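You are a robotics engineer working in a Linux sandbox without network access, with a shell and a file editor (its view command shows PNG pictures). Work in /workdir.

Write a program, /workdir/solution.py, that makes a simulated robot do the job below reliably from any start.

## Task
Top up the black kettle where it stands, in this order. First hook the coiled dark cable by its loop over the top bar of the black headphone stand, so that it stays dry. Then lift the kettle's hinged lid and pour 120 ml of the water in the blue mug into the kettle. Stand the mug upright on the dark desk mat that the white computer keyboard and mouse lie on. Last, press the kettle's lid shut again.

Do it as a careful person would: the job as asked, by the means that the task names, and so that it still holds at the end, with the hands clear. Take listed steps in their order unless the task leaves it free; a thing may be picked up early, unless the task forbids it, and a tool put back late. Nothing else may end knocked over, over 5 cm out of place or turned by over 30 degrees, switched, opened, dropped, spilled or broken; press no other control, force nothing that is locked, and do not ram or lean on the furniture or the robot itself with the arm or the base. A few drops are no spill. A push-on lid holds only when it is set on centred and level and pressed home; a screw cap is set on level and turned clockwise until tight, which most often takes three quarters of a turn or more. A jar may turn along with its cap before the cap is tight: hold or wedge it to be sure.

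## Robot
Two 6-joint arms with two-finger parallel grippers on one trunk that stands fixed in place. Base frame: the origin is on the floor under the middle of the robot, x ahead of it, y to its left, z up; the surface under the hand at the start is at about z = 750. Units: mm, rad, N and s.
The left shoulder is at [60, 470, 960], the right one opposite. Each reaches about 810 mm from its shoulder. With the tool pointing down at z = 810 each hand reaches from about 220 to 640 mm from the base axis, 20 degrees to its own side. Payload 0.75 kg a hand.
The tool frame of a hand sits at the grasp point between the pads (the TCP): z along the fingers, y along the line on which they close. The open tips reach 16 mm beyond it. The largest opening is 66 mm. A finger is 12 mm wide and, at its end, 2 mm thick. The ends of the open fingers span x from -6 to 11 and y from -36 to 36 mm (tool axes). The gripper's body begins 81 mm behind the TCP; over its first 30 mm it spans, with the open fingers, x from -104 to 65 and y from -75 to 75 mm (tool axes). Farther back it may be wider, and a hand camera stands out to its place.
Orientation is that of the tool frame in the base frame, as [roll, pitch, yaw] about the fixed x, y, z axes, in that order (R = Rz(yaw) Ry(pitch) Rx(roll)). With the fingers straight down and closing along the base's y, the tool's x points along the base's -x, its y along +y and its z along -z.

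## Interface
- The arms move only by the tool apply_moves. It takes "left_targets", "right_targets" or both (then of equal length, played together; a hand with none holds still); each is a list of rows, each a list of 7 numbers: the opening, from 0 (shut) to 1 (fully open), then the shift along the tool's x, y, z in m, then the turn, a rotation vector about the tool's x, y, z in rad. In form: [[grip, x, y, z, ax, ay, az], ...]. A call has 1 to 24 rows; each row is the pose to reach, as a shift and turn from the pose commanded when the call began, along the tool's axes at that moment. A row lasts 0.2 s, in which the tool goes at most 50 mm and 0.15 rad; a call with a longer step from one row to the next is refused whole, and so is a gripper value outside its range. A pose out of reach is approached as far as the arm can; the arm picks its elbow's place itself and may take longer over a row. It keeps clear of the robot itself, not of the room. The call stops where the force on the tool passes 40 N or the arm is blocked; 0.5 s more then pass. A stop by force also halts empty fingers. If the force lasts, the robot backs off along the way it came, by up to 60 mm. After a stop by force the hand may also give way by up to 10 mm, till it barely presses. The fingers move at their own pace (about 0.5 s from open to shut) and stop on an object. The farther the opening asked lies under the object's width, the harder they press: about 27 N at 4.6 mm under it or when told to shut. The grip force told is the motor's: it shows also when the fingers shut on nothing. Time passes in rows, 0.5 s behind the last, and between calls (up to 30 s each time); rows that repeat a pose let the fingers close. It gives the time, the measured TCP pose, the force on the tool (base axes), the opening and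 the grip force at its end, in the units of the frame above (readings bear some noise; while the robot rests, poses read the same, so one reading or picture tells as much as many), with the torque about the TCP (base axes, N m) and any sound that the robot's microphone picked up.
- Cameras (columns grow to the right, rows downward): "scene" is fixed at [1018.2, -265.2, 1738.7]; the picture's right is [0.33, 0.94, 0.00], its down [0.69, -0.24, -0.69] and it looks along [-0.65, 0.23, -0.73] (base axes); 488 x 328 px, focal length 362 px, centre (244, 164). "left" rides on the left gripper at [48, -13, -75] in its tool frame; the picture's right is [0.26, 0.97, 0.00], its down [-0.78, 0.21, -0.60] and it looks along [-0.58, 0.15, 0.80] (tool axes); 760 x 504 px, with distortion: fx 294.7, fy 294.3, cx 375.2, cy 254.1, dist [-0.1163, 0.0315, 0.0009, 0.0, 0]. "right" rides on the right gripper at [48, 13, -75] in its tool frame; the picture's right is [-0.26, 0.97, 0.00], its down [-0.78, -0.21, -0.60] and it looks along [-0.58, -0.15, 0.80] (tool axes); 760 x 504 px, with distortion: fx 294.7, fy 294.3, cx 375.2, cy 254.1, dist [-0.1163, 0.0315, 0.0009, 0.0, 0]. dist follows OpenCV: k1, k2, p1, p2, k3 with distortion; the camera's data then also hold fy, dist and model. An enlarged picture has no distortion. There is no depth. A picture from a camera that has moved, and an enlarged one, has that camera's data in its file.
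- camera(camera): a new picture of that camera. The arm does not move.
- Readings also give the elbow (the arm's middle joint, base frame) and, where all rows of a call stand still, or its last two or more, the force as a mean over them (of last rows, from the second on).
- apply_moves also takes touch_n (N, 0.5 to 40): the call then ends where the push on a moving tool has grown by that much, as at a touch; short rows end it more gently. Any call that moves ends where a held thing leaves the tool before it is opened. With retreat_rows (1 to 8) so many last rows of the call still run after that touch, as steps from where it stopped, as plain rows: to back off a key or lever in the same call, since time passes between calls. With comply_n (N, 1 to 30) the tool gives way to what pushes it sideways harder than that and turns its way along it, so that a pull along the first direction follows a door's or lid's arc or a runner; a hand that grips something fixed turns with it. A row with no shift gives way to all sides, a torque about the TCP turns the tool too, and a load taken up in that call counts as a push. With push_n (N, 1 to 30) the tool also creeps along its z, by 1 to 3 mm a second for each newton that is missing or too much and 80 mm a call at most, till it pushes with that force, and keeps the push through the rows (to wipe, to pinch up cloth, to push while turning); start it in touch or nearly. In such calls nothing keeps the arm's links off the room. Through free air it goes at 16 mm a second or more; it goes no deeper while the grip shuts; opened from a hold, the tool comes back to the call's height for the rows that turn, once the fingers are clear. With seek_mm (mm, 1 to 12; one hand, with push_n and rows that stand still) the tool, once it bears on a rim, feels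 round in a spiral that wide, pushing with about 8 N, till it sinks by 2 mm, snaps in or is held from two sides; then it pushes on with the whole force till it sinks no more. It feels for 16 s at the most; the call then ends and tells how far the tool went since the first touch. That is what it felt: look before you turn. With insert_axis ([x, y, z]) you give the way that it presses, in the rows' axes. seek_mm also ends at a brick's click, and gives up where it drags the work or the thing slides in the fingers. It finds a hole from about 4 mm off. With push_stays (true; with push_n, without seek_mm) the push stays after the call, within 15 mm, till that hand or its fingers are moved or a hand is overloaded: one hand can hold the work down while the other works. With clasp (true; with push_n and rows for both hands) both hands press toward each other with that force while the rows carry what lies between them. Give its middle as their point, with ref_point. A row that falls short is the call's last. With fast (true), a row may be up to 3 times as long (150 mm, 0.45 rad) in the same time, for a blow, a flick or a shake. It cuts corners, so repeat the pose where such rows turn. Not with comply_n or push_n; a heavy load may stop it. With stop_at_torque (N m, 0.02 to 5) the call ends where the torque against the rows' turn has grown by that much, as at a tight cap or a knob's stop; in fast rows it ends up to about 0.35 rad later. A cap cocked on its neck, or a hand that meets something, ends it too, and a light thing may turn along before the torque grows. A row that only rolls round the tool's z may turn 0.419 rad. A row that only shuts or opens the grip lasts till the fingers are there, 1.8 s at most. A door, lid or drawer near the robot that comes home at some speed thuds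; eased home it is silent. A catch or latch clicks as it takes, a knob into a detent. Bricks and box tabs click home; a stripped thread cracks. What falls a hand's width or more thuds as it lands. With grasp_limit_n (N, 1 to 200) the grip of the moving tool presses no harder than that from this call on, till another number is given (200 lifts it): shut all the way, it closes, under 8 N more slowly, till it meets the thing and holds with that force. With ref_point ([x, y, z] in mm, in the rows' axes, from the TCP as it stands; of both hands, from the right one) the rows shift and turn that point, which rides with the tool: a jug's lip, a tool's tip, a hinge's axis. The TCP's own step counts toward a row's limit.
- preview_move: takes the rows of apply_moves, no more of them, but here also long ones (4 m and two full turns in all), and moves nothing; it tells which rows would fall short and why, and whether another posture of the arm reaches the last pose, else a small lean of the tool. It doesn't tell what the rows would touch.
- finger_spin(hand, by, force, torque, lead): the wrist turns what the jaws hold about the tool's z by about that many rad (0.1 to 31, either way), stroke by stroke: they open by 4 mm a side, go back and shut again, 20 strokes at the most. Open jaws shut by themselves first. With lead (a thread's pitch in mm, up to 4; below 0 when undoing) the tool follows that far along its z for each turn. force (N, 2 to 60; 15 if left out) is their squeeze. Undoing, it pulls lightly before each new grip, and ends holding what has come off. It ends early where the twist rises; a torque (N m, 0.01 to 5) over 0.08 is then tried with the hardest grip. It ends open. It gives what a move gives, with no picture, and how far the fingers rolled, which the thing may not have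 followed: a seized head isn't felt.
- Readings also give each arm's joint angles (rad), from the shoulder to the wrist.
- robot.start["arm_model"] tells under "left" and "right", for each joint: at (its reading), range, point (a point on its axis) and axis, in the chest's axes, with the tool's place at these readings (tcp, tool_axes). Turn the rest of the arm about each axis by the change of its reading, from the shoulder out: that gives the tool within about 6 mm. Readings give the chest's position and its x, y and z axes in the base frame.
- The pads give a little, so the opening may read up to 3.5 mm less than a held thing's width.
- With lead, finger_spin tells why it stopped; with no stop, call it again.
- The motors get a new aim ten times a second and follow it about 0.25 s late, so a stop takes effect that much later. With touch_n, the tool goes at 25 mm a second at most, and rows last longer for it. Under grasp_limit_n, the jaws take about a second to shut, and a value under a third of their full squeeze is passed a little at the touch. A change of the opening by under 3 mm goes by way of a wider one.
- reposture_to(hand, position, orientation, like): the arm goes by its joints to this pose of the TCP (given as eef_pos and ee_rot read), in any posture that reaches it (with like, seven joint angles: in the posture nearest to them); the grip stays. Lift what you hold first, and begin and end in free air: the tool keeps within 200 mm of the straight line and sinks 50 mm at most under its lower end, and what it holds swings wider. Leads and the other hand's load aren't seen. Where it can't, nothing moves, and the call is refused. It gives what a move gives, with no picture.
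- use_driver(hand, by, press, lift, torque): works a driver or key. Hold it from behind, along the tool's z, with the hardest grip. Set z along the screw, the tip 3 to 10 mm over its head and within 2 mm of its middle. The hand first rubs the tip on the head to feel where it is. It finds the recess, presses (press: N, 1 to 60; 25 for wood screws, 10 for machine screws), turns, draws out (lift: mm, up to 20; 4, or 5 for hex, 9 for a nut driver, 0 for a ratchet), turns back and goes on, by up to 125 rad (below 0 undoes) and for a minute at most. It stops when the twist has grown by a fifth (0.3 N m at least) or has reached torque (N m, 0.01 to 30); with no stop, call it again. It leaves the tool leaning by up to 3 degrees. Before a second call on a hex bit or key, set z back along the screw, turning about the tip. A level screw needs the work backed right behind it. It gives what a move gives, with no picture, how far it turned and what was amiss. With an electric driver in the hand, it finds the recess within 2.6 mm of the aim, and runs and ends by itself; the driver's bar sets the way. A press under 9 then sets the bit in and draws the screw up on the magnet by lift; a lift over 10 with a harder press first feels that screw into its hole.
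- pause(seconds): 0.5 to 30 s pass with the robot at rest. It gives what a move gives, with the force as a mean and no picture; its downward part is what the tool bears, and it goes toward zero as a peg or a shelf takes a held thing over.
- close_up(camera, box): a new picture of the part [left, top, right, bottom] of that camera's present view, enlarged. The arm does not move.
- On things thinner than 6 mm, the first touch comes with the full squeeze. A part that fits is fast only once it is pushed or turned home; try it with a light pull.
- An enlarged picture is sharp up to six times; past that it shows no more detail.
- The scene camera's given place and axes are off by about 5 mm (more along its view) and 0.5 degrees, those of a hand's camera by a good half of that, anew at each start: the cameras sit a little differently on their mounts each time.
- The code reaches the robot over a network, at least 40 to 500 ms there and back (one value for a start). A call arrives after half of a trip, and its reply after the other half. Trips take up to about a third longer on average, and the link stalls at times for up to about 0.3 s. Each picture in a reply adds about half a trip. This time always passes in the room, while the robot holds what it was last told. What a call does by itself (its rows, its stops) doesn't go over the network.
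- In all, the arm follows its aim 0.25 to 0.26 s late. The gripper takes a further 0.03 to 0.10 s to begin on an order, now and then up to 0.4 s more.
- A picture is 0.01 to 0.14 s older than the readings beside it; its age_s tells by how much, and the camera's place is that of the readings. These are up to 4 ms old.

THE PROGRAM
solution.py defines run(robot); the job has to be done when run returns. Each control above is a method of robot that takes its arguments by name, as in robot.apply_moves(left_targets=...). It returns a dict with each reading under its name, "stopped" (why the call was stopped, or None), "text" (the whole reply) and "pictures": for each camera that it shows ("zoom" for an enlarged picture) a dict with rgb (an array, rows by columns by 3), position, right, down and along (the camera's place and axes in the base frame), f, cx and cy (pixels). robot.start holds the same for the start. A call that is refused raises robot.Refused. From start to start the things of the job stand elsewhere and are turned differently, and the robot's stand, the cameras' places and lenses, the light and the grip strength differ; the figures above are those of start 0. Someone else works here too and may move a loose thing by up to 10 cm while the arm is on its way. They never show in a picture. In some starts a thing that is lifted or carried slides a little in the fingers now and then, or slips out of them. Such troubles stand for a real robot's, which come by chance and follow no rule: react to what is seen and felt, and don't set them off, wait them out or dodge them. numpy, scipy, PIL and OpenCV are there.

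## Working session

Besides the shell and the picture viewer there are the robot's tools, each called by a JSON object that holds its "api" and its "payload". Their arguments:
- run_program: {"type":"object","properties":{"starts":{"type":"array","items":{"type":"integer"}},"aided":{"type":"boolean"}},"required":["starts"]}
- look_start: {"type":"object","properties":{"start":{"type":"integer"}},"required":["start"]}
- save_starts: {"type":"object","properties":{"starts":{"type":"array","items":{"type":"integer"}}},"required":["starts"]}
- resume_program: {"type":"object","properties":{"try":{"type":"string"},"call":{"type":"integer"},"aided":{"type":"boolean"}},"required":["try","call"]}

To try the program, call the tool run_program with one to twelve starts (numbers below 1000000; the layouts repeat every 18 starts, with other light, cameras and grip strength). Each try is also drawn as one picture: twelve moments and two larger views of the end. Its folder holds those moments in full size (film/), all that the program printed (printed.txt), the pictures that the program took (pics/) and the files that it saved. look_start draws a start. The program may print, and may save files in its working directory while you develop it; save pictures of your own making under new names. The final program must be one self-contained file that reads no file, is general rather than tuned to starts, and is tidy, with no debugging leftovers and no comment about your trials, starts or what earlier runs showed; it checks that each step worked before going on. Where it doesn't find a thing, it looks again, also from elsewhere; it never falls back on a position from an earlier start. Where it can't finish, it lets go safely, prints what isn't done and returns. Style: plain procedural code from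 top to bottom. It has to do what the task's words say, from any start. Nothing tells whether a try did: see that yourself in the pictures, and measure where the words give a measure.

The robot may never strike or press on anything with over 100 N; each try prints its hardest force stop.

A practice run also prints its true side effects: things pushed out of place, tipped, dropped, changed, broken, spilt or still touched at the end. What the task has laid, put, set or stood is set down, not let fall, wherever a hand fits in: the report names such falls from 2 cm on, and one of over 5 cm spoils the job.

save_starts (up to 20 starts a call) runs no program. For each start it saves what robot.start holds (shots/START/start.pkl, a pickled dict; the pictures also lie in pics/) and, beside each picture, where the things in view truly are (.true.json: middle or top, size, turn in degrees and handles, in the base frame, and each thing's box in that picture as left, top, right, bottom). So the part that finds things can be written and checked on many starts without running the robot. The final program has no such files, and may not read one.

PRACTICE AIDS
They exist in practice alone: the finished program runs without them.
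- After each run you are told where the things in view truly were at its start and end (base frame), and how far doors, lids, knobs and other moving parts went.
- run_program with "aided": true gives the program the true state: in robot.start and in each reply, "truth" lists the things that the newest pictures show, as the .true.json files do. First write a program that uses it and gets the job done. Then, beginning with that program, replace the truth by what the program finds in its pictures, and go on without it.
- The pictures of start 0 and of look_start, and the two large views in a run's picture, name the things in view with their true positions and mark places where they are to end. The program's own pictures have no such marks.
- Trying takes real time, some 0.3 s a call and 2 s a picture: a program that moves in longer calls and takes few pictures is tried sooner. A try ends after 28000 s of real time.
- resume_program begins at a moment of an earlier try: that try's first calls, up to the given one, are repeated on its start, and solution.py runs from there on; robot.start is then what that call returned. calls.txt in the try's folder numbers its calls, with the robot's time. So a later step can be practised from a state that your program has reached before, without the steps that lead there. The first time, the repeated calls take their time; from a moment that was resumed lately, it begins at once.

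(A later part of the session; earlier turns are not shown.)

```bash
cd /workdir/dev && cat p8_mug.py p9_run.py
```

```text
# ---------------------------------------------------------------- the mug

TOP_UP, BRIM = 120.0, 3.0   # ml to pour, and ml that stay heaped behind the lip
RIM_OPENING, RIM_TILT = 44.0, 35 * DEG
POUR_TILTS = np.array([35, 47, 58, 68, 76]) * DEG


def rim_holds():
    """Poses of the mug in the tool's axes when its wall is pinched from a slant, with either finger inside."""
    around, side = grid(np.arange(40, 321, 20), (-90, 90))
    return (shift(4.8, 34.3 * np.sign(side), -11.5) @ turn(Y, np.pi - RIM_TILT) @ turn(Z, -side - around)
            @ shift(0, 0, -MUG_HEIGHT))


def pouring(kettle, choices, tilts):
    """The mug's poses as it tips; a choice is the bearing, the lip's angle from the handle and the lip's least height."""
    toward, lip, least = np.moveaxis(np.asarray(choices)[..., None], -2, 0)
    before = np.interp(tilts, np.array([0, 40, 80]) * DEG, (35, 16, 18))
    above = np.maximum(np.interp(tilts, np.array([0, 30, 45, 60, 80]) * DEG, (115, 88, 62, 44, 30)), least)
    return (shift(placed(kettle, np.array([[-10, 0, RIM]]))[0]) @ turn(Z, toward) @ shift(-before, 0, above) @ turn(Y, tilts)
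            @ shift(-MUG_BORE - 2, 0, -MUG_HEIGHT) @ turn(Z, -lip))


def pourings(w, arm, holds, count):
    """For poses of the mug in the hand: the best worth of pouring from it, and the choice for that."""
    toward, aside, least = grid(np.arange(0, 360, 10), np.arange(-60, 61, 15), np.array([30, 55, 80, 105]) / DEG)
    best = np.full(len(holds), -np.inf), np.zeros((len(holds), 3))
    for k, (hold, tool) in enumerate(zip(holds, inverse(holds))):
        choices = np.column_stack([toward, wrap(np.arctan2(tool[1, 3], tool[0, 3]) + np.pi + aside), least])
        q, room = joint_path(arm, pouring(w.things["kettle"], choices, POUR_TILTS) @ tool)
        worth = ease(room, 12 * DEG) - 0.2 * aside ** 2 - (least / 130) ** 2 + ease(np.abs(choices[:, 1]) - 30 * DEG, 20 * DEG)
        tried = ranked(worth, count)
        if len(tried):
            load = SimpleNamespace(name="mug", pose=hold)
            total = (worth[tried] + 1.5 * ease(clearance(w, arm, q[tried], 14, touched=["kettle"], load=load).min(-1) - 6, 25)
                     + ease(clearance(w, arm, q[tried], 14, load=load).min(-1) - 2, 10))
            best[0][k], best[1][k] = total.max(), choices[tried[total.argmax()]]
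    return best


def settings(w, arm, holds, spots):
    """For poses of the mug in the hand: the best worth of standing it on one of the spots, and its pose there."""
    rows = (shift(spots)[:, None] @ turn(Z, np.arange(0, 360, 15) * DEG)).reshape(-1, 4, 4)
    poses = rows @ inverse(holds)[:, None]
    q, room = joint_path(arm, np.stack([shift(0, 0, 70) @ poses, poses], 2))
    around = room_left(w, arm, carried(rows, LOADS["mug"]), ["desk", "mug"])
    inside = np.abs((rows[:, :3, 3] - w.mat.edge) @ w.mat.inward)
    worth = ease(room, 20 * DEG) + ease(around - 8, 30) + 0.5 * ease(inside - MUG_RADIUS, 50)
    best = np.full(len(holds), -np.inf), np.zeros((len(holds), 4, 4))
    for k in range(len(holds)):
        tried = ranked(worth[k], 25)
        if len(tried):
            total = worth[k, tried] + ease(clearance(w, arm, q[k, tried], RIM_OPENING, ["desk"], skip=["mug"]).min(-1) - 8, 25)
            best[0][k], best[1][k] = total.max(), rows[tried[total.argmax()]]
    return best


def desk_spots(w, depths):
    """Places for the mug at these distances behind the mat's edge, or before it."""
    along = np.arange(w.mat.ends[0] + 80, w.mat.ends[1] - 80, 30)[:, None] * np.cross(Z, w.mat.inward)
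    spots = np.vstack([w.mat.edge + depth * w.mat.inward + along for depth in depths])
    spots[:, 2] = surface_height(w, spots)
    return spots


def on_mat(w):
    return desk_spots(w, (58, 75, 95))


def grasps_at(w, arm, mugs):
    """The rim grasps, in the mug's axes, and their worth for each of the mug's poses."""
    grasps = inverse(rim_holds())
    q, room = joint_path(arm, shift(0, 0, np.array([0.0, 45, 95])) @ mugs[..., None, None, :, :] @ grasps[:, None])
    worth, able = ease(room, 12 * DEG), room > 0
    worth[able] += ease(clearance(w, arm, q[able], RIM_OPENING, skip=["mug"]).min(-1) - 4, 20)
    return grasps, worth


def plan_mug(w, arm, spots, pours, mug=None):
    """The best worth and grasp for taking the mug up, perhaps pouring, and standing it on one of the spots."""
    grasps, worth = grasps_at(w, arm, w.things["mug"] if mug is None else mug)
    tried = ranked(worth, 30)
    if not len(tried):
        return -np.inf, None
    holds = inverse(grasps[tried])
    total = worth[tried] + settings(w, arm, holds, spots)[0] + (pourings(w, arm, holds, 150)[0] if pours else 0)
    return total.max(), grasps[tried[total.argmax()]]


def water_in(level, tilt):
    """Millilitres in the tilted mug when the water stands at this level in its middle."""
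    across = np.arange(0.25 - MUG_BORE, MUG_BORE, 0.5)
    depth = np.maximum(np.asarray(level)[..., None] - MUG_FLOOR + across * np.tan(tilt)[..., None], 0)
    return depth @ np.sqrt(MUG_BORE ** 2 - across ** 2) / 1000


def tilt_to_keep(water):
    """The tilt at which the mug stops pouring with so many ml left."""
    tilts = np.arange(85, 20, -0.5) * DEG
    return np.interp(water, water_in(MUG_HEIGHT - MUG_BORE * np.tan(tilts), tilts) + BRIM, tilts)


def gauge(w, arm):
    """Looks into the standing mug from a slant, finds its place and gives the millilitres in it."""
    for bearings in (range(0, 360, 30), (60, 90, 120), (240, 270, 300), (150, 180, 210)):
        view = watch(w, arm, w.things["mug"][:3, 3] + MUG_HEIGHT * Z, 90, (68, 76), bearings)
        if view and not confirm(w, "mug", view):
            look_for(w, arm, "mug")
        elif view:
            view = zoom_on(w, arm.hand, w.things["mug"][:3, 3] + 60 * Z, 70)
            mug, share = fit_rim(view, w.things["mug"], (4, 2, 1), 0.03)
            level, edge = water_level(view, mug, 0.4)
            if share > 0.3 and edge > 0.2 and tilt_of(mug) < 5 * DEG:
                return water_in(level, 0.0)
    raise RuntimeError("the water in the mug can't be seen")


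def turned_to_handle(view, mug):
    """The mug's pose, turned so that its handle lies on blue, if the view shows it."""
    angles = np.arange(-30, 31, 3) * DEG
    handle = MUG.tubes[(MUG.tubes[:, 0] > 48) & (MUG.tubes[:, 2] > 50), :3]
    pixels, seen = project(view, placed(mug @ turn(Z, angles), handle))
    share = ((sample(blue_of(view), pixels) > 0.1) & seen).mean(1)
    return mug @ turn(Z, np.average(angles, weights=share ** 6)) if share.max() > 0.6 else mug


def seat_mug(w, arm):
    """Fits the way that the mug sits in the fingers; tells whether it is still there."""
    view = take(w, arm.hand)
    for reaches in ((10, 6, 3, 1.5), (20, 15, 10, 6, 3, 1.5)):
        mug, share = fit_rim(view, view.tool @ arm.load.pose, reaches)
        if share > 0.25 and arm.width > 2.5:
            w.things["mug"] = turned_to_handle(view, mug)
            arm.load.pose = inverse(view.tool) @ w.things["mug"]
            return True
    return False


def take_mug(w, arm, spots, pours):
    """Pinches the mug's rim and lifts it, so that it can go on to one of the spots."""
    for _ in range(5):
        worth, grasp = plan_mug(w, arm, spots, pours)
        if not np.isfinite(worth):
            break
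        arm.opening = RIM_OPENING
        if close_in(w, arm, "mug", shift(0, 0, np.array([95.0, 42, 0])) @ grasp):
            standing, hold = w.things["mug"], inverse(tool_now(arm)) @ w.things["mug"]
            if 4 < grip(w, arm, 0) < 13:
                arm.load = SimpleNamespace(name="mug", pose=hold)
                glide(w, arm, shift(0, 0, 18) @ tool_now(arm), 4)
                if seat_mug(w, arm) and not glide(w, arm, shift(0, 0, 40) @ righted(w.things["mug"]) @ inverse(arm.load.pose), 8):
                    if seat_mug(w, arm):
                        return
                if arm.width > 2.5:
                    glide(w, arm, standing @ inverse(arm.load.pose), 4, learn=False)
                arm.load, w.things["mug"] = None, standing
            grip(w, arm, RIM_OPENING)
            glide(w, arm, shift(0, 0, 70) @ tool_now(arm), 10)
        look_for(w, arm, "mug")
    raise RuntimeError("the mug can't be taken up")


def set_mug(w, arm, spots):
    """Stands the held mug on one of the spots and takes the hand off it."""
    worth, places = settings(w, arm, arm.load.pose[None], spots)
    if not (np.isfinite(worth[0]) and travel(w, arm, joints_for(arm, shift(0, 0, 60) @ places[0] @ inverse(arm.load.pose))[0], 18)):
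        raise RuntimeError("there is no way to set the mug down")
    for height, pace in ((16, 8), (-6, 2.5)):
        if not seat_mug(w, arm):
            raise RuntimeError("the mug has left the fingers")
        glide(w, arm, shift(0, 0, height) @ places[0] @ inverse(arm.load.pose), pace, learn=height > 0)
    grip(w, arm, RIM_OPENING)
    arm.load, w.things["mug"] = None, places[0]
    glide(w, arm, shift(0, 0, 70) @ tool_now(arm), 8)


def other_arm(w, arm):
    return next(other for other in w.arms.values() if other is not arm)


def kettle_stays(w, arm):
    """Whether the open kettle is still where it was, as the scene camera or else the free hand sees it."""
    kettle = w.things["kettle"]
    view = zoom_on(w, "scene", kettle[:3, 3] + 150 * Z, 170)
    if not (view and fit_kettle(w, view) and w.lid > LID_WIDE and gap(kettle, w.things["kettle"])[0] < 15):
        w.things["kettle"] = kettle
        see_lid(w, other_arm(w, arm))
        rest(w, other_arm(w, arm))
    if w.lid < LID_WIDE:
        raise RuntimeError("the kettle's lid has fallen")
    if gap(kettle, w.things["kettle"])[0] > 15:
        return False
    w.things["kettle"] = kettle
    return True


def over_kettle(w, arm, choice):
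    """Brings the mug to the kettle's mouth, tilted short of spilling; gives the choice of `pouring`, kept if it still serves."""
    for _ in range(4):
        if choice is None:
            worth, (choice,) = pourings(w, arm, arm.load.pose[None], 400)
            if not np.isfinite(worth[0]):
                break
        ready = pouring(w.things["kettle"], choice, POUR_TILTS[:1])[0]
        if travel(w, arm, joints_for(arm, ready @ inverse(arm.load.pose))[0], 18):
            if not seat_mug(w, arm):
                raise RuntimeError("the mug has left the fingers")
            if kettle_stays(w, arm):
                return choice
        choice = None
    raise RuntimeError("the mug can't be brought over the kettle")


def tip(w, arm, choice, tilt):
    """Tips the mug to a tilt and back, briskly, as a slow stream would cling to its side; gives the tool's pose at the turn."""
    def joints_at(tilts):
        return joints_for(arm, pouring(w.things["kettle"], choice, tilts) @ inverse(arm.load.pose))[0]
    tilts = np.linspace(POUR_TILTS[0] + 5 * DEG, tilt - 2 * DEG, 5)
    ready = tool_at(arm, joints_at(tilts)[0])
    if glide(w, arm, ready, 5) or gap(tool_now(arm), ready)[0] > 8:
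        return None
    note(w, w.robot.pause(seconds=1.5))
    if not play(w, arm, joints_at(tilts[1:])) and seat_mug(w, arm) and not play(w, arm, joints_at(np.array([tilt]))):
        note(w, w.robot.pause(seconds=2))
    reached = tool_now(arm)
    play(w, arm, joints_at(np.linspace(tilt_of(reached @ arm.load.pose), tilts[0], 5)[1:]))
    return reached


def water_held(w, arm):
    """Rights the held mug and gives the millilitres that the hand's camera sees in it, or None."""
    mug = tool_now(arm) @ arm.load.pose
    ways = shift(0, 0, np.arange(0.0, 90, 15))[:, None] @ np.array([righted(mug, share) for share in (0.85, 0.7, 0.55)])
    q, room = joints_for(arm, ways.reshape(-1, 4, 4) @ inverse(arm.load.pose))
    worth = ease(room, 8 * DEG) + ease(clearance(w, arm, q) - 5, 20) - mug_tilt(arm, q)
    for k in ranked(worth, 2):
        if travel(w, arm, q[k], 12):
            note(w, w.robot.pause(seconds=4))
            if not seat_mug(w, arm):
                raise RuntimeError("the mug has left the fingers")
            view = zoom_on(w, arm.hand, w.things["mug"][:3, 3] + 70 * w.things["mug"][:3, 2], 35)
            level, edge = water_level(view, w.things["mug"], 8)
            if edge > 0.3:
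                return water_in(level, tilt_of(w.things["mug"]))
    return None


def pour(w, arm, water, keep):
    """Pours from the held mug, with `water` ml in it, till about `keep` ml are left."""
    lag, spare, choice = 0.0, 4.0, None
    for _ in range(4):
        if water < keep + 7:
            return
        choice = over_kettle(w, arm, choice)
        reached = tip(w, arm, choice, tilt_to_keep(keep + spare) + lag)
        if reached is None:
            choice = None
            continue
        seen = water_held(w, arm)
        if seen is None:
            return
        if seen < water - 3:
            lag = np.clip(tilt_of(reached @ arm.load.pose) - tilt_to_keep(seen), -4 * DEG, 4 * DEG)
        else:
            lag += DEG
        water, spare = seen, 2.0


def pouring_arm(w):
    """The arm that is to pour; where the nearer one can't do it well, that one first stands the mug within the other's reach."""
    near = nearest_arm(w, "mug")
    far = other_arm(w, near)
    worth = plan_mug(w, near, on_mat(w), True)[0]
    if worth > -1.2:
        return near
    spots = desk_spots(w, (-230, -190, -150, -110, -60, 58, 85))
    spots = spots[room_left(w, near, carried(shift(spots), LOADS["mug"][:3]), ["desk", "mug"]) > 35]
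    both = np.minimum(*(grasps_at(w, arm, shift(spots))[1].max(-1) for arm in (near, far)))
    spots = spots[ranked(both, 4)]
    worths = [min(plan_mug(w, far, on_mat(w), True, shift(spot) @ turn(Z, yaw))[0] for yaw in (0.0,)) for spot in spots]
    if not worths or max(worths) < worth + 0.3:
        return near
    relay = spots[np.argmax(worths)][None]
    take_mug(w, near, relay, False)
    set_mug(w, near, relay)
    rest(w, near)
    gauge(w, far)
    return far


def top_up(w):
    full = water = gauge(w, nearest_arm(w, "mug"))
    if full < TOP_UP + 15:
        raise RuntimeError("there is too little water in the mug")
    arm = pouring_arm(w)
    for _ in range(3):
        see_lid(w, arm)
        take_mug(w, arm, on_mat(w), True)
        pour(w, arm, water, full - TOP_UP)
        set_mug(w, arm, on_mat(w))
        water = gauge(w, arm)
        if full - water > TOP_UP - 10 and (w.things["mug"][:3, 3] - w.mat.edge) @ w.mat.inward > MUG_RADIUS:
            print(f"poured {full - water:.0f} ml")
            return rest(w, arm)
    raise RuntimeError(f"only {full - water:.0f} ml are poured")


# ---------------------------------------------------------------- the job

def let_go(w):
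    """Sets down whatever is held and takes the hands away."""
    for arm in w.arms.values():
        try:
            if arm.load and arm.load.name == "mug" and arm.width > 2.5:
                set_mug(w, arm, desk_spots(w, (-200, -150, -100, 58, 85)))
            elif arm.load and arm.width > 2.5:
                lying = w.things["cable"] @ inverse(arm.load.pose)
                if travel(w, arm, joints_for(arm, shift(0, 0, 70) @ lying)[0]) and not glide(w, arm, lying, 8):
                    grip(w, arm, COIL_OPENING)
                    arm.load = None
                    glide(w, arm, shift(0, 0, 70) @ lying)
            if not arm.load:
                rest(w, arm)
        except (RuntimeError, w.robot.Refused) as error:
            print(f"the {arm.hand} hand stays where it is: {error}")


def run(robot):
    steps = [(survey, None), (find_things, None), (hang_cable, "hang the cable"), (open_lid, "open the lid"),
             (top_up, "pour the water and stand the mug on the mat"), (shut_lid, "shut the lid")]
    w = make_world(robot)
    for number, (step, _) in enumerate(steps):
        try:
            step(w)
        except (RuntimeError, robot.Refused) as error:
            print(f"{error}; not done: " + ", ".join(words for _, words in steps[number:] if words))
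            let_go(w)
            return
    print("done")
```

```bash
cd /workdir/dev && cat p6_cable.py p7_lid.py; cat go.sh build.sh pr.sh e6.py inhand.py u.py lay.py
```

```text
# ---------------------------------------------------------------- the cable

COIL_OPENING, COIL_RELEASE = 38.0, 19.0
THREAD = np.array([(98, 0, 288), (82, 0, 281), (66, 0, 272), (52, 0, 264), (38, 0, 261), (26, 0, 257)], float)


def cable_grasps():
    """Tool poses in the cable's axes with one finger inside the coil and the tips just over the desk."""
    around, tilt, flip = grid(np.arange(45, 316, 15), (-42, -35, -25, -12, 0, 12, 25, 35, 42), (0, 180))
    poses = (shift(COIL * heading(around)) @ turn(Z, around - np.pi / 2) @ turn(Y, np.pi + tilt) @ turn(Z, flip)
             @ shift(-1.5, 0, -11))
    lowest = placed(poses, np.array([[-5.0, 0, 16], [8, 0, 16]]))[..., 2].min(-1)
    return shift(0, 0, 1.0 - lowest) @ poses


def threadings(stand):
    """Rows of the cable's poses that take its loop over the tip of the bar, and the cost of each row."""
    face, spin, lean, skew = grid((-90, 90), np.arange(0, 360, 20), (0, 12, 24), (-24, -12, 0, 12, 24))
    facing = turn(Z, skew) @ turn(Y, face - lean) @ turn(Z, spin) @ shift(0, 0, -COIL_Z)
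    askew = np.hypot(lean - 12 * DEG, skew) / (30 * DEG)
    return stand @ shift(THREAD) @ facing[:, None], -0.5 * askew ** 2 - 0.1 * (1 + facing[:, 2, 0]) ** 2


def hangings(w, arm, holds, count):
    """For poses of the cable in the hand: the best worth of hanging it, and the tool's poses for that."""
    rows, liking = threadings(w.things["stand"])
    tools = inverse(holds)
    poses = rows @ (shift(4 * unit(tools[:, :3, 3] * [1, 1, 0])) @ tools)[:, None, None]
    leave = poses[:, :, -1:] @ shift(0, 0, np.array([-15.0, -35, -60]))
    q, room = joint_path(arm, np.concatenate([poses, leave], 2))
    worth = liking + ease(room, 15 * DEG)
    best = np.full(len(holds), -np.inf), np.zeros((len(holds), len(THREAD), 4, 4))
    for k, hold in enumerate(holds):
        tried = ranked(worth[k], count)
        if len(tried):
            way, load = q[k, tried], SimpleNamespace(name="cable", pose=hold)
            total = (worth[k, tried] + ease(clearance(w, arm, way, touched=["stand"], load=load).min(-1) - 5, 20)
                     + ease(clearance(w, arm, way[:, :len(THREAD)], 12, load=load).min(-1) - 1, 10)
                     + ease(room_left(w, arm, carried(tool_at(arm, way[:, len(THREAD) - 1:]), finger_balls(COIL_RELEASE)),
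                                      ["cable"]).min(-1), 12))
            best[0][k], best[1][k] = total.max(), poses[k, tried[total.argmax()]]
    return best


def plan_cable(w, arm):
    """The grasp, in the cable's axes, that is best for both taking it up and hanging it."""
    grasps = cable_grasps()
    q, room = joint_path(arm, shift(0, 0, np.array([0.0, 30, 70])) @ w.things["cable"] @ grasps[:, None])
    fingers = carried(tool_at(arm, q), finger_balls(COIL_OPENING))
    worth = (ease(room, 12 * DEG) + ease(room_left(w, arm, arm_balls(arm, q)).min(-1) - 4, 20)
             + ease(room_left(w, arm, fingers, ["cable", "desk"]).min(-1) - 3, 15))
    tried = ranked(worth, 150)
    if not len(tried):
        return None
    total = worth[tried] + hangings(w, arm, inverse(grasps[tried]), 40)[0]
    return grasps[tried[total.argmax()]] if np.isfinite(total.max()) else None


def take_cable(w, arm):
    """Tries to pinch the coil and lift it; tells whether the hand has it."""
    grasp = plan_cable(w, arm)
    if grasp is None:
        return False
    arm.opening = COIL_OPENING
    if not close_in(w, arm, "cable", shift(0, 0, np.array([75.0, 28, -1])) @ grasp):
        return False
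    hold = inverse(tool_now(arm)) @ w.things["cable"]
    if not 3 < grip(w, arm, 0) < 18:
        grip(w, arm, COIL_OPENING)
    glide(w, arm, shift(0, 0, 70) @ tool_now(arm), 12)
    if 3 < arm.width < 18:
        arm.load = SimpleNamespace(name="cable", pose=hold)
    return arm.load is not None


def seat_cable(arm, view):
    """Fits the way that the coil sits in the fingers; tells whether it is still there."""
    def moved(x):
        return view.tool @ shift(x[3:]) @ twist(np.r_[x[:3], 0, 0, 0]) @ arm.load.pose
    if arm.width < 3:
        return False
    pose = moved(fit_outline([view], lambda x: [(CABLE, moved(x))], [0.08, 0.15, 0.12, 3, 1.5, 3], (5, 3, 2)))
    if support([view], [(CABLE, pose)], (), 1.5) > SURE:
        arm.load.pose = inverse(view.tool) @ pose
    return True


def thread_cable(w, arm):
    """Tries to take the loop over the bar and let it go there; tells whether it got that far."""
    seat_cable(arm, take(w, arm.hand))
    worth, poses = hangings(w, arm, arm.load.pose[None], 400)
    if not np.isfinite(worth[0]):
        return False
    loops = inverse(w.things["stand"]) @ poses[0] @ arm.load.pose
    if not travel(w, arm, joints_for(arm, poses[0, 0])[0], 30):
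        return False
    for ahead in (loops[:2], loops[2:]):
        view, before = take(w, arm.hand), tool_now(arm)
        if not seat_cable(arm, view) or not confirm(w, "stand", view):
            return False
        way = w.things["stand"] @ ahead @ inverse(arm.load.pose)
        if glide(w, arm, way, 8) or gap(tool_now(arm), way[-1])[0] > 10 or arm.width < 3:
            glide(w, arm, np.concatenate([way[-2::-1], [before]]), 8, learn=False)
            return False
    grip(w, arm, COIL_RELEASE)
    arm.load = None
    del w.things["cable"]
    glide(w, arm, tool_now(arm) @ shift(0, 0, -60), 8)
    return True


def hanging_support(w, view):
    """How well a view shows the cable's loop around the bar, hanging in the likeliest way."""
    def hung(x):
        return (w.things["stand"] @ shift(x[0], x[1], BAR + BAR_RADIUS) @ turn(Z, x[2]) @ turn(Y, x[3] + np.pi / 2)
                @ shift(COIL - COIL_HALF, 0, 0) @ turn(Z, x[4]) @ shift(0, 0, -COIL_Z))
    guesses = [np.array([along, 0, swing * DEG, 0, spin * DEG])
               for along, swing, spin in product(range(-20, 60, 8), (-45, -22, 0, 22, 45), (-35, 0, 35))]
    guesses.sort(key=lambda x: -support([view], [(CABLE, hung(x))], (), 4))
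    fits = [guess + fit_outline([view], lambda x: [(CABLE, hung(guess + x))], [5, 4, 0.2, 0.15, 0.3], (5, 3, 2)) for guess in guesses[:3]]
    return max(support([view], [(CABLE, hung(x))], (), 1.5) for x in fits)


def cable_hangs(w, arm):
    """Looks at the bar, from more than one side if need be."""
    stand = w.things["stand"]
    facing = np.arctan2(stand[1, 0], stand[0, 0]) / DEG
    for sides in ((-40, -20, 0, 20, 40, 145, 215), (-55, -35, 125, 145), (35, 55, 215, 235)):
        view = watch(w, arm, placed(stand, np.array([[20, 0, BAR - 25]]))[0], 130, (0, 15, 30, 45), facing + np.array(sides))
        if view and confirm(w, "stand", view) and hanging_support(w, view) > SURE:
            return True
    return False


def hang_cable(w):
    arm = nearest_arm(w, "stand")
    for _ in range(6):
        if arm.load or take_cable(w, arm):
            if thread_cable(w, arm):
                if cable_hangs(w, arm):
                    return rest(w, arm)
                w.things["cable"] = shift(w.things["stand"][:3, 3])
            elif arm.width > 3:
                look_for(w, arm, "stand")
                continue
        arm.load = None
        look_for(w, arm, "cable")
    raise RuntimeError("the cable doesn't get onto the bar")


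# ---------------------------------------------------------------- the lid

KNOB_OPENING, LID_WIDE = 48.0, 70 * DEG


def swings(w, arm, first, last):
    """The best way to take the knob from one angle of the lid to another: its worth and (around, tilt, tilt at the end)."""
    around, tilt, slip = grid(np.arange(0, 360, 15), np.arange(-60, 61, 12), np.arange(-60, 61, 15))
    keep = np.abs(tilt + slip) < 65 * DEG
    choices = np.column_stack([around, tilt, tilt + slip])[keep]
    angles = np.linspace(first, last, 6)
    poses = knob_poses(w.things["kettle"], choices, angles)
    back = shift(0, 0, np.array([-25.0, -50]))
    q, room = joint_path(arm, np.concatenate([poses[:, :1] @ back[::-1], poses, poses[:, -1:] @ back], 1))
    askew = np.abs(np.sin(choices[:, 0]))
    worth = ease(room, 15 * DEG) - 0.25 * askew ** 2 - 0.3 * (choices[:, 1:] ** 2).sum(1) - 0.2 * slip[keep] ** 2
    tried = ranked(worth, 150)
    if not len(tried):
        return -np.inf, None
    total, known = worth[tried], w.lid
    for column, w.lid in enumerate(np.r_[first, first, angles, last, last]):
        total = (total + ease(clearance(w, arm, q[tried, column], KNOB_OPENING, touched=["lid"]) - 3, 15) / 4)
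    w.lid = known
    return total.max(), choices[tried[total.argmax()]]


def knob_poses(kettle, choices, angles):
    """Tool poses that hold the knob at each angle of the lid, while it swivels between the pads."""
    share = (angles - angles[0]) / (angles[-1] - angles[0])
    tilt = choices[..., 1:2] + (choices[..., 2:] - choices[..., 1:2]) * share
    return lid_pose(kettle, angles) @ shift(KNOB) @ turn(Z, choices[..., :1]) @ turn(Y, np.pi + tilt) @ shift(-1.5, 0, -3)


def see_lid(w, arm):
    """Looks at the kettle from above and finds its place and the angle of its lid."""
    for attempt in range(3):
        view = watch(w, arm, w.things["kettle"][:3, 3] + (RIM + 30) * Z, 150 + 30 * attempt, (35, 50, 65))
        if view is None:
            continue
        kettle = fit_kettle(w, view)
        if kettle:
            return
        look_for(w, arm, "kettle")
    raise RuntimeError("the kettle's lid can't be seen")


def fit_kettle(w, view):
    def parts(x):
        kettle = shift(x[:3]) @ w.things["kettle"] @ turn(Z, x[3])
        return [(KETTLE, kettle), (LID, lid_pose(kettle, angle + x[4]))]
    body = [(KETTLE, w.things["kettle"])]
    angle = max(np.arange(0, 86, 4) * DEG, key=lambda a: support([view], [(LID, lid_pose(w.things["kettle"], a))], body, 4))
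    x = fit_outline([view], parts, [8, 8, 2, 0.1, 0.1], (7, 4, 2.5, 1.5), blockers_for(w, "kettle"))
    if support([view], parts(x), blockers_for(w, "kettle"), 1.5) < SURE:
        return False
    w.things["kettle"], w.lid = parts(x)[0][1], angle + x[4]
    return True


def swing_lid(w, last):
    """Tries to take the lid by its knob to an angle, and lets go; gives the arm, with the tool's pose at the knob if it got there."""
    plans = {hand: swings(w, arm, w.lid, last) for hand, arm in w.arms.items()}
    arm = w.arms[max(plans, key=lambda hand: plans[hand][0])]
    worth, choice = plans[arm.hand]
    if not np.isfinite(worth):
        raise RuntimeError("neither arm can work the kettle's lid")
    for other in w.arms.values():
        if other is not arm:
            rest(w, other)
    poses = knob_poses(np.eye(4), choice, np.linspace(w.lid, last, 12))
    arm.opening = KNOB_OPENING
    if close_in(w, arm, "kettle", poses[0] @ shift(0, 0, np.array([-75.0, -35, 0]))):
        if 15 < grip(w, arm, 0, grasp_limit_n=10) < 29 and not glide(w, arm, w.things["kettle"] @ poses[1:], 8, learn=False):
            w.lid = last
        grip(w, arm, KNOB_OPENING, grasp_limit_n=200)
        glide(w, arm, tool_now(arm) @ shift(0, 0, -50), 10)
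    return arm


def open_lid(w):
    for _ in range(4):
        arm = swing_lid(w, LID_OPEN - 2 * DEG)
        see_lid(w, arm)
        if w.lid > LID_WIDE:
            return rest(w, arm)
    raise RuntimeError("the kettle's lid doesn't open")


def press_lid(w, arm):
    """Presses the knob straight down with the shut fingertips."""
    tilt, around = grid((0, 12, 24), np.arange(0, 360, 15))
    tips = shift(KNOB + 3 * Z) @ turn(Z, around) @ turn(Y, np.pi + tilt) @ shift(-1.5, 0, -16)
    stages = shift(0, 0, np.array([50.0, 15, 2])) @ tips[:, None]
    q, room = joint_path(arm, w.things["kettle"] @ stages)
    worth = ease(room, 25 * DEG) + ease(clearance(w, arm, q, 0, touched=["lid"]).min(-1) - 3, 15) - 2 * tilt ** 2
    arm.opening = 0
    for k in ranked(worth - 0.1 * np.abs(q[:, 0] - joints_now(arm)).max(-1), 1):
        if close_in(w, arm, "kettle", stages[k]):
            over = tool_now(arm)
            glide(w, arm, shift(0, 0, -10) @ over, 2, learn=False)
            glide(w, arm, shift(0, 0, 50) @ over, 10)


def shut_lid(w):
    for _ in range(4):
        arm = swing_lid(w, 0.0) if w.lid > 8 * DEG else nearest_arm(w, "kettle")
        if w.lid <= 8 * DEG:
            press_lid(w, arm)
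        see_lid(w, arm)
        if w.lid < 2.5 * DEG:
            return rest(w, arm)
    raise RuntimeError("the kettle's lid doesn't shut")


#!/bin/bash
# go.sh "steps" [resume pickle] [extra file]
cd /workdir/dev
( cat e6.py; echo "STEPS = '$1'.split()"; if [ -n "$2" ]; then echo "RESUME = '$(ls /workdir/runs/$2)'"; else echo "RESUME = None"; fi; [ -n "$3" ] && cat $3 ) > e_now.py
./build.sh e_now.py
#!/bin/bash
# build.sh [experiment.py] : solution.py = parts (+ recorder + experiment)
cd /workdir/dev
cat p[0-9]_*.py > sol.py
if [ -n "$1" ]; then cat sol.py rec.py "$1" > ../solution.py; else cp sol.py ../solution.py; fi
python3 -m py_compile ../solution.py && wc -l ../solution.py
#!/bin/bash
d=$(ls -d /workdir/runs/$1*); f=$d/trace.txt; [ -f $f ] || f=$d/printed.txt
sed -E "s/np\.float64\(([^)]*)\)/\1/g; s/array\(//g; s/\]\)/]/g; s/np\.True_/T/g; s/np\.False_/F/g; s/ +/ /g; s/\.0([],}])/\1/g; s/'//g; s/ \(0\.[0-9]s\)//; s/\(the readings are from.*measured one//; s/the force on the tool passed its limit/force/; s/([0-9]{2,}\.[0-9])[0-9]*/\1/g; s/centre: //; s/yaw: //; s/tilt: /t/; s/None, off, //; s/, / /g; s/\[ /[/g" $f | cut -c1-200
def traced(name, show=None):
    f = globals()[name]
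    def g(*a, **k):
        t0 = time.process_time(); r = f(*a, **k)
        print('  ' * 2, f'[{len(ROBOT.log) - 1}] {name}', *[x for x in a if isinstance(x, (str, float, int))], *[x.hand for x in a if hasattr(x, 'hand')], '->', show(r, *a, **k) if show else r, f'({time.process_time() - t0:.1f}s)')
        return r
    globals()[name] = g
def tr(name):
    t = truth_pose(ROBOT, name)
    return t and {k: t[k] for k in ('centre', 'top', 'yaw', 'tilt', 'now') if k in t}
def sup(w, name, view): return round(support([view], parts_of(w, name, w.things[name]), blockers_for(w, name), 1.5), 2)
def trace_all():
    traced('confirm', lambda r, w, name, view: (r, sup(w, name, view), xyyaw(w.things[name]), round(w.things[name][2, 3], 1), tr(name)))
    traced('search', lambda r, w, name, *a: (r[0] is not None and xyyaw(r[0]), round(r[1], 2), tr(name)))
    traced('calibrate'); traced('find_mat', lambda r, w: r and (r.edge, r.inward, r.ends))
    traced('travel'); traced('watch', lambda r, *a, **k: r is not None)
    traced('glide', lambda r, w, arm, poses, *a, **k: (r, 'off', tool_now(arm)[:3, 3] - np.reshape(poses, (-1, 4, 4))[-1][:3, 3], 'F', ROBOT.last.get(arm.hand + '_force'), 'w', arm.width))
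    traced('grip'); traced('hanging_support'); traced('gauge'); traced('water_held'); traced('water_level', lambda r, *a: (np.array(r), max(DEBUG[-9:], key=lambda d: d[0])[1]))
    traced('seat_cable', lambda r, arm, view: (r, round(support([view], [(CABLE, view.tool @ arm.load.pose)], (), 1.5), 2), arm.load.pose[:3, 3], arm.load.pose[:3, 2], tr('cable')))
    traced('seat_mug', lambda r, w, arm: (r, round(tilt_of(w.things['mug']) / DEG, 1), placed(arm.load.pose, np.array([[0, 0, 95.]]))[0], arm.load.pose[:3, 2], xyyaw(w.things['mug']), tr('mug')))
    traced('fit_kettle', lambda r, w, view: (r, sup(w, 'kettle', view), xyyaw(w.things['kettle']), round(w.lid / DEG, 1), tr('lid')))
    traced('plan_mug', lambda r, *a: round(r[0], 2)); traced('swings', lambda r, *a: (round(r[0], 2), r[1] is not None and r[1] / DEG))
    traced('plan_cable', lambda r, *a: r is not None and r[:3, 2])
    traced('over_kettle', lambda r, *a: r / [DEG, DEG, 1]); traced('tip', lambda r, w, arm, c, t: (round(t / DEG, 1), r is not None and round(tilt_of(r @ arm.load.pose) / DEG, 1)))
    for name in ('take_mug', 'pour', 'set_mug'):
        def after(f, name=name):
            def g(w, *a):
                r = f(w, *a); checkpoint(w, name); return r
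            return g
        globals()[name] = after(globals()[name])
    traced('tilt_to_keep', lambda r, *a: round(r / DEG, 1))
    f = globals()['take']
    def keep(w, *a):
        v = f(w, *a); v.call = len(ROBOT.log) - 1; SHOTS.append(v); v.things = dict(w.things); v.lid = w.lid
        v.loads = {h: arm.load and (arm.load.name, arm.load.pose) for h, arm in w.arms.items()}
        return v
    globals()['take'] = keep
SHOTS = []
def run(robot):
    global ROBOT
    robot = ROBOT = Recorder(robot)
    trace_all()
    sys.stdout = open('trace.txt', 'w', buffering=1)
    w = restore(robot, RESUME) if RESUME else make_world(robot)
    try:
        for step in STEPS:
            print('==', step); globals()[step](w)
            if step != 'survey': checkpoint(w, step)
    except Exception:
        traceback.print_exc(file=sys.stdout); checkpoint(w, 'fail')
    finally:
        robot.save(); sys.stdout.close(); sys.stdout = sys.__stdout__
        print(''.join(l for l in open('trace.txt') if l.startswith(('poured', 'Runtime', 'Refused')) or 'Error' in l))
        for v in SHOTS: v.cache = {}
        pickle.dump([v for v in SHOTS if not any(v is u for u in w.views)], open('shots.pkl', 'wb'))
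from sh import *
def inhand(runs):
    out = []
    for run in runs:
        L = pickle.load(open(glob.glob(f'/workdir/runs/{run}*')[0] + '/log.pkl', 'rb')); S = shots(run)
        for k, v in enumerate(S):
            if v.camera != 'scene' and v.loads[v.camera] and v.loads[v.camera][0] == 'mug' and v.f < 400:
                t = [t for t in L[v.call][2].get('truth', []) if t['name'] == 'mug']
                v.truth, v.run = t[0] if t else None, run
                v.hold = v.loads[v.camera][1]
                v.later = S[k + 1].loads[v.camera][1] if k + 1 < len(S) and S[k + 1].loads[v.camera] else v.hold
                out.append(v)
    return out
RUNS = ('015', '016', '017_start0', '017_start7', '017_start17')
import pickle, sys, os, glob, time, json
from sol import *
from mont import mont
np.set_printoptions(suppress=True, linewidth=200, precision=2)
def load(run, name='world.pkl'):
    return SimpleNamespace(**pickle.load(open(glob.glob(f'/workdir/runs/{run}*')[0] + '/' + name, 'rb')))
def show(ims, cols=2, gamma=0.6, scale=1.0, name='m', labels=None):
    cv2.imwrite(f'/workdir/pics/{name}.png', mont([np.clip(i, 0, 255).astype(np.uint8)[..., ::-1] if i.ndim == 3 else np.clip(i, 0, 255).astype(np.uint8) for i in ims], cols, gamma, scale, labels))
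def dots(view, pts, colour=(0, 255, 0), im=None, r=0):
    im = view.rgb.copy() if im is None else im
    px, seen = project(view, np.reshape(pts, (-1, 3)))
    for u, v in px[seen]:
        if r: cv2.circle(im, (int(round(u)), int(round(v))), r, colour, -1)
        else: im[int(round(v)), int(round(u))] = colour
    return im
def plane(view, origin, a, b, ra, rb, res=0.4, tick=20, gamma=0.55):
    """picture on the plane origin + s*a + t*b; s to the right, t up"""
    s = np.arange(ra[0], ra[1], res); t = np.arange(rb[1], rb[0], -res)
    P = origin + s[None, :, None] * a + t[:, None, None] * b
    px, seen = project(view, P)
    im = (255 * (sample(view.rgb, px) / 255.) ** gamma * seen[..., None]).astype(np.uint8)
    ov = im.copy()
    for v in range(int(np.ceil(ra[0] / tick)) * tick, int(ra[1]), tick):
        x = int(round((v - ra[0]) / res)); cv2.line(ov, (x, 0), (x, len(t)), (0, 255, 255), 1); cv2.putText(im, str(v), (x + 1, len(t) - 3), 0, 0.35, (255, 255, 0), 1)
    for v in range(int(np.ceil(rb[0] / tick)) * tick, int(rb[1]), tick):
        y = int(round((rb[1] - v) / res)); cv2.line(ov, (0, y), (len(s), y), (0, 255, 255), 1); cv2.putText(im, str(v), (1, y - 2), 0, 0.35, (255, 255, 0), 1)
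    return cv2.addWeighted(im, 0.8, ov, 0.2, 0)
def true_poses(tr):
    out = {}
    def at(p, yaw): return shift(p[0], p[1], DESK) @ turn(Z, yaw * DEG)
    if 'kettle' in tr:
        out['kettle'] = at(tr['kettle']['centre'], tr['kettle']['yaw']) @ shift(-31.5, 0, 0)
    if 'mug' in tr:
        out['mug'] = at(tr['mug']['centre'], tr['mug']['yaw'])
    if 'coiled cable' in tr:
        out['cable'] = at(tr['coiled cable']['centre'], tr['coiled cable']['yaw'])
    if 'headphone stand top' in tr:
        out['stand'] = at(tr['headphone stand top']['top'], tr['headphone stand top']['yaw'] - 90)
    return out
def draw(view, parts, blockers=(), gamma=0.6, colour=(0, 255, 0)):
    im = (255 * (view.rgb / 255.) ** gamma).astype(np.uint8)
    for shape, pose in parts:
        for u, v in visible_outline(view, shape, pose, blockers)[1]: cv2.circle(im, (int(round(u)), int(round(v))), 1, colour, -1)
    return im
def xyyaw(p): return np.array([p[0, 3], p[1, 3], np.arctan2(p[1, 0], p[0, 0]) / DEG])
OFF = {'kettle': 0, 'mug': -19, 'stand': -10.5, 'cable': -22}
def truth_of(tr): return {k: p @ shift(OFF[k], 0, 0) for k, p in true_poses(tr).items()}
def at_shot(run, ckpt, call):
    """world as it was at one of the program's pictures"""
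    w = load(run, ckpt + '.pkl')
    S = pickle.load(open(glob.glob(f'/workdir/runs/{run}*')[0] + '/shots.pkl', 'rb'))
    L = pickle.load(open(glob.glob(f'/workdir/runs/{run}*')[0] + '/log.pkl', 'rb'))
    v = next(v for v in S if v.call == call)
    w.things, w.lid = dict(v.things), v.lid
    for h, arm in w.arms.items():
        arm.load = v.loads[h] and SimpleNamespace(name=v.loads[h][0], pose=v.loads[h][1])
        if arm.load: arm.opening = 0
    for e in L[:call + 1]: note(w, e[2])
    return w, v
from u import *
def layout(n):
    start = pickle.load(open(f'/workdir/shots/{n}/start.pkl', 'rb'))
    tr = {}
    for f in glob.glob(f'/workdir/shots/{n}/pics/*.true.json'):
        for t in json.load(open(f))['things']: tr[t['name'] + (' top' if 'top' in t else '')] = t
    w = make_world(SimpleNamespace(start=start))
    w.things = truth_of(tr)
    if 'desk mat' in tr:
        c = tr['desk mat']['centre']
        w.mat = SimpleNamespace(edge=np.array(c) - 163 * heading(-1 * DEG), inward=heading(-1 * DEG), free=185)
    for arm in w.arms.values():
        arm.motors = rest_joints(arm); arm.read = tool_at(arm, arm.motors)
    w.truth = tr
    return w
if __name__ == '__main__':
    for n in range(18):
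        w = layout(n)
        print(n, {k: xyyaw(p).round().astype(int).tolist() for k, p in w.things.items()}, w.mat and w.mat.edge[0].round())
```

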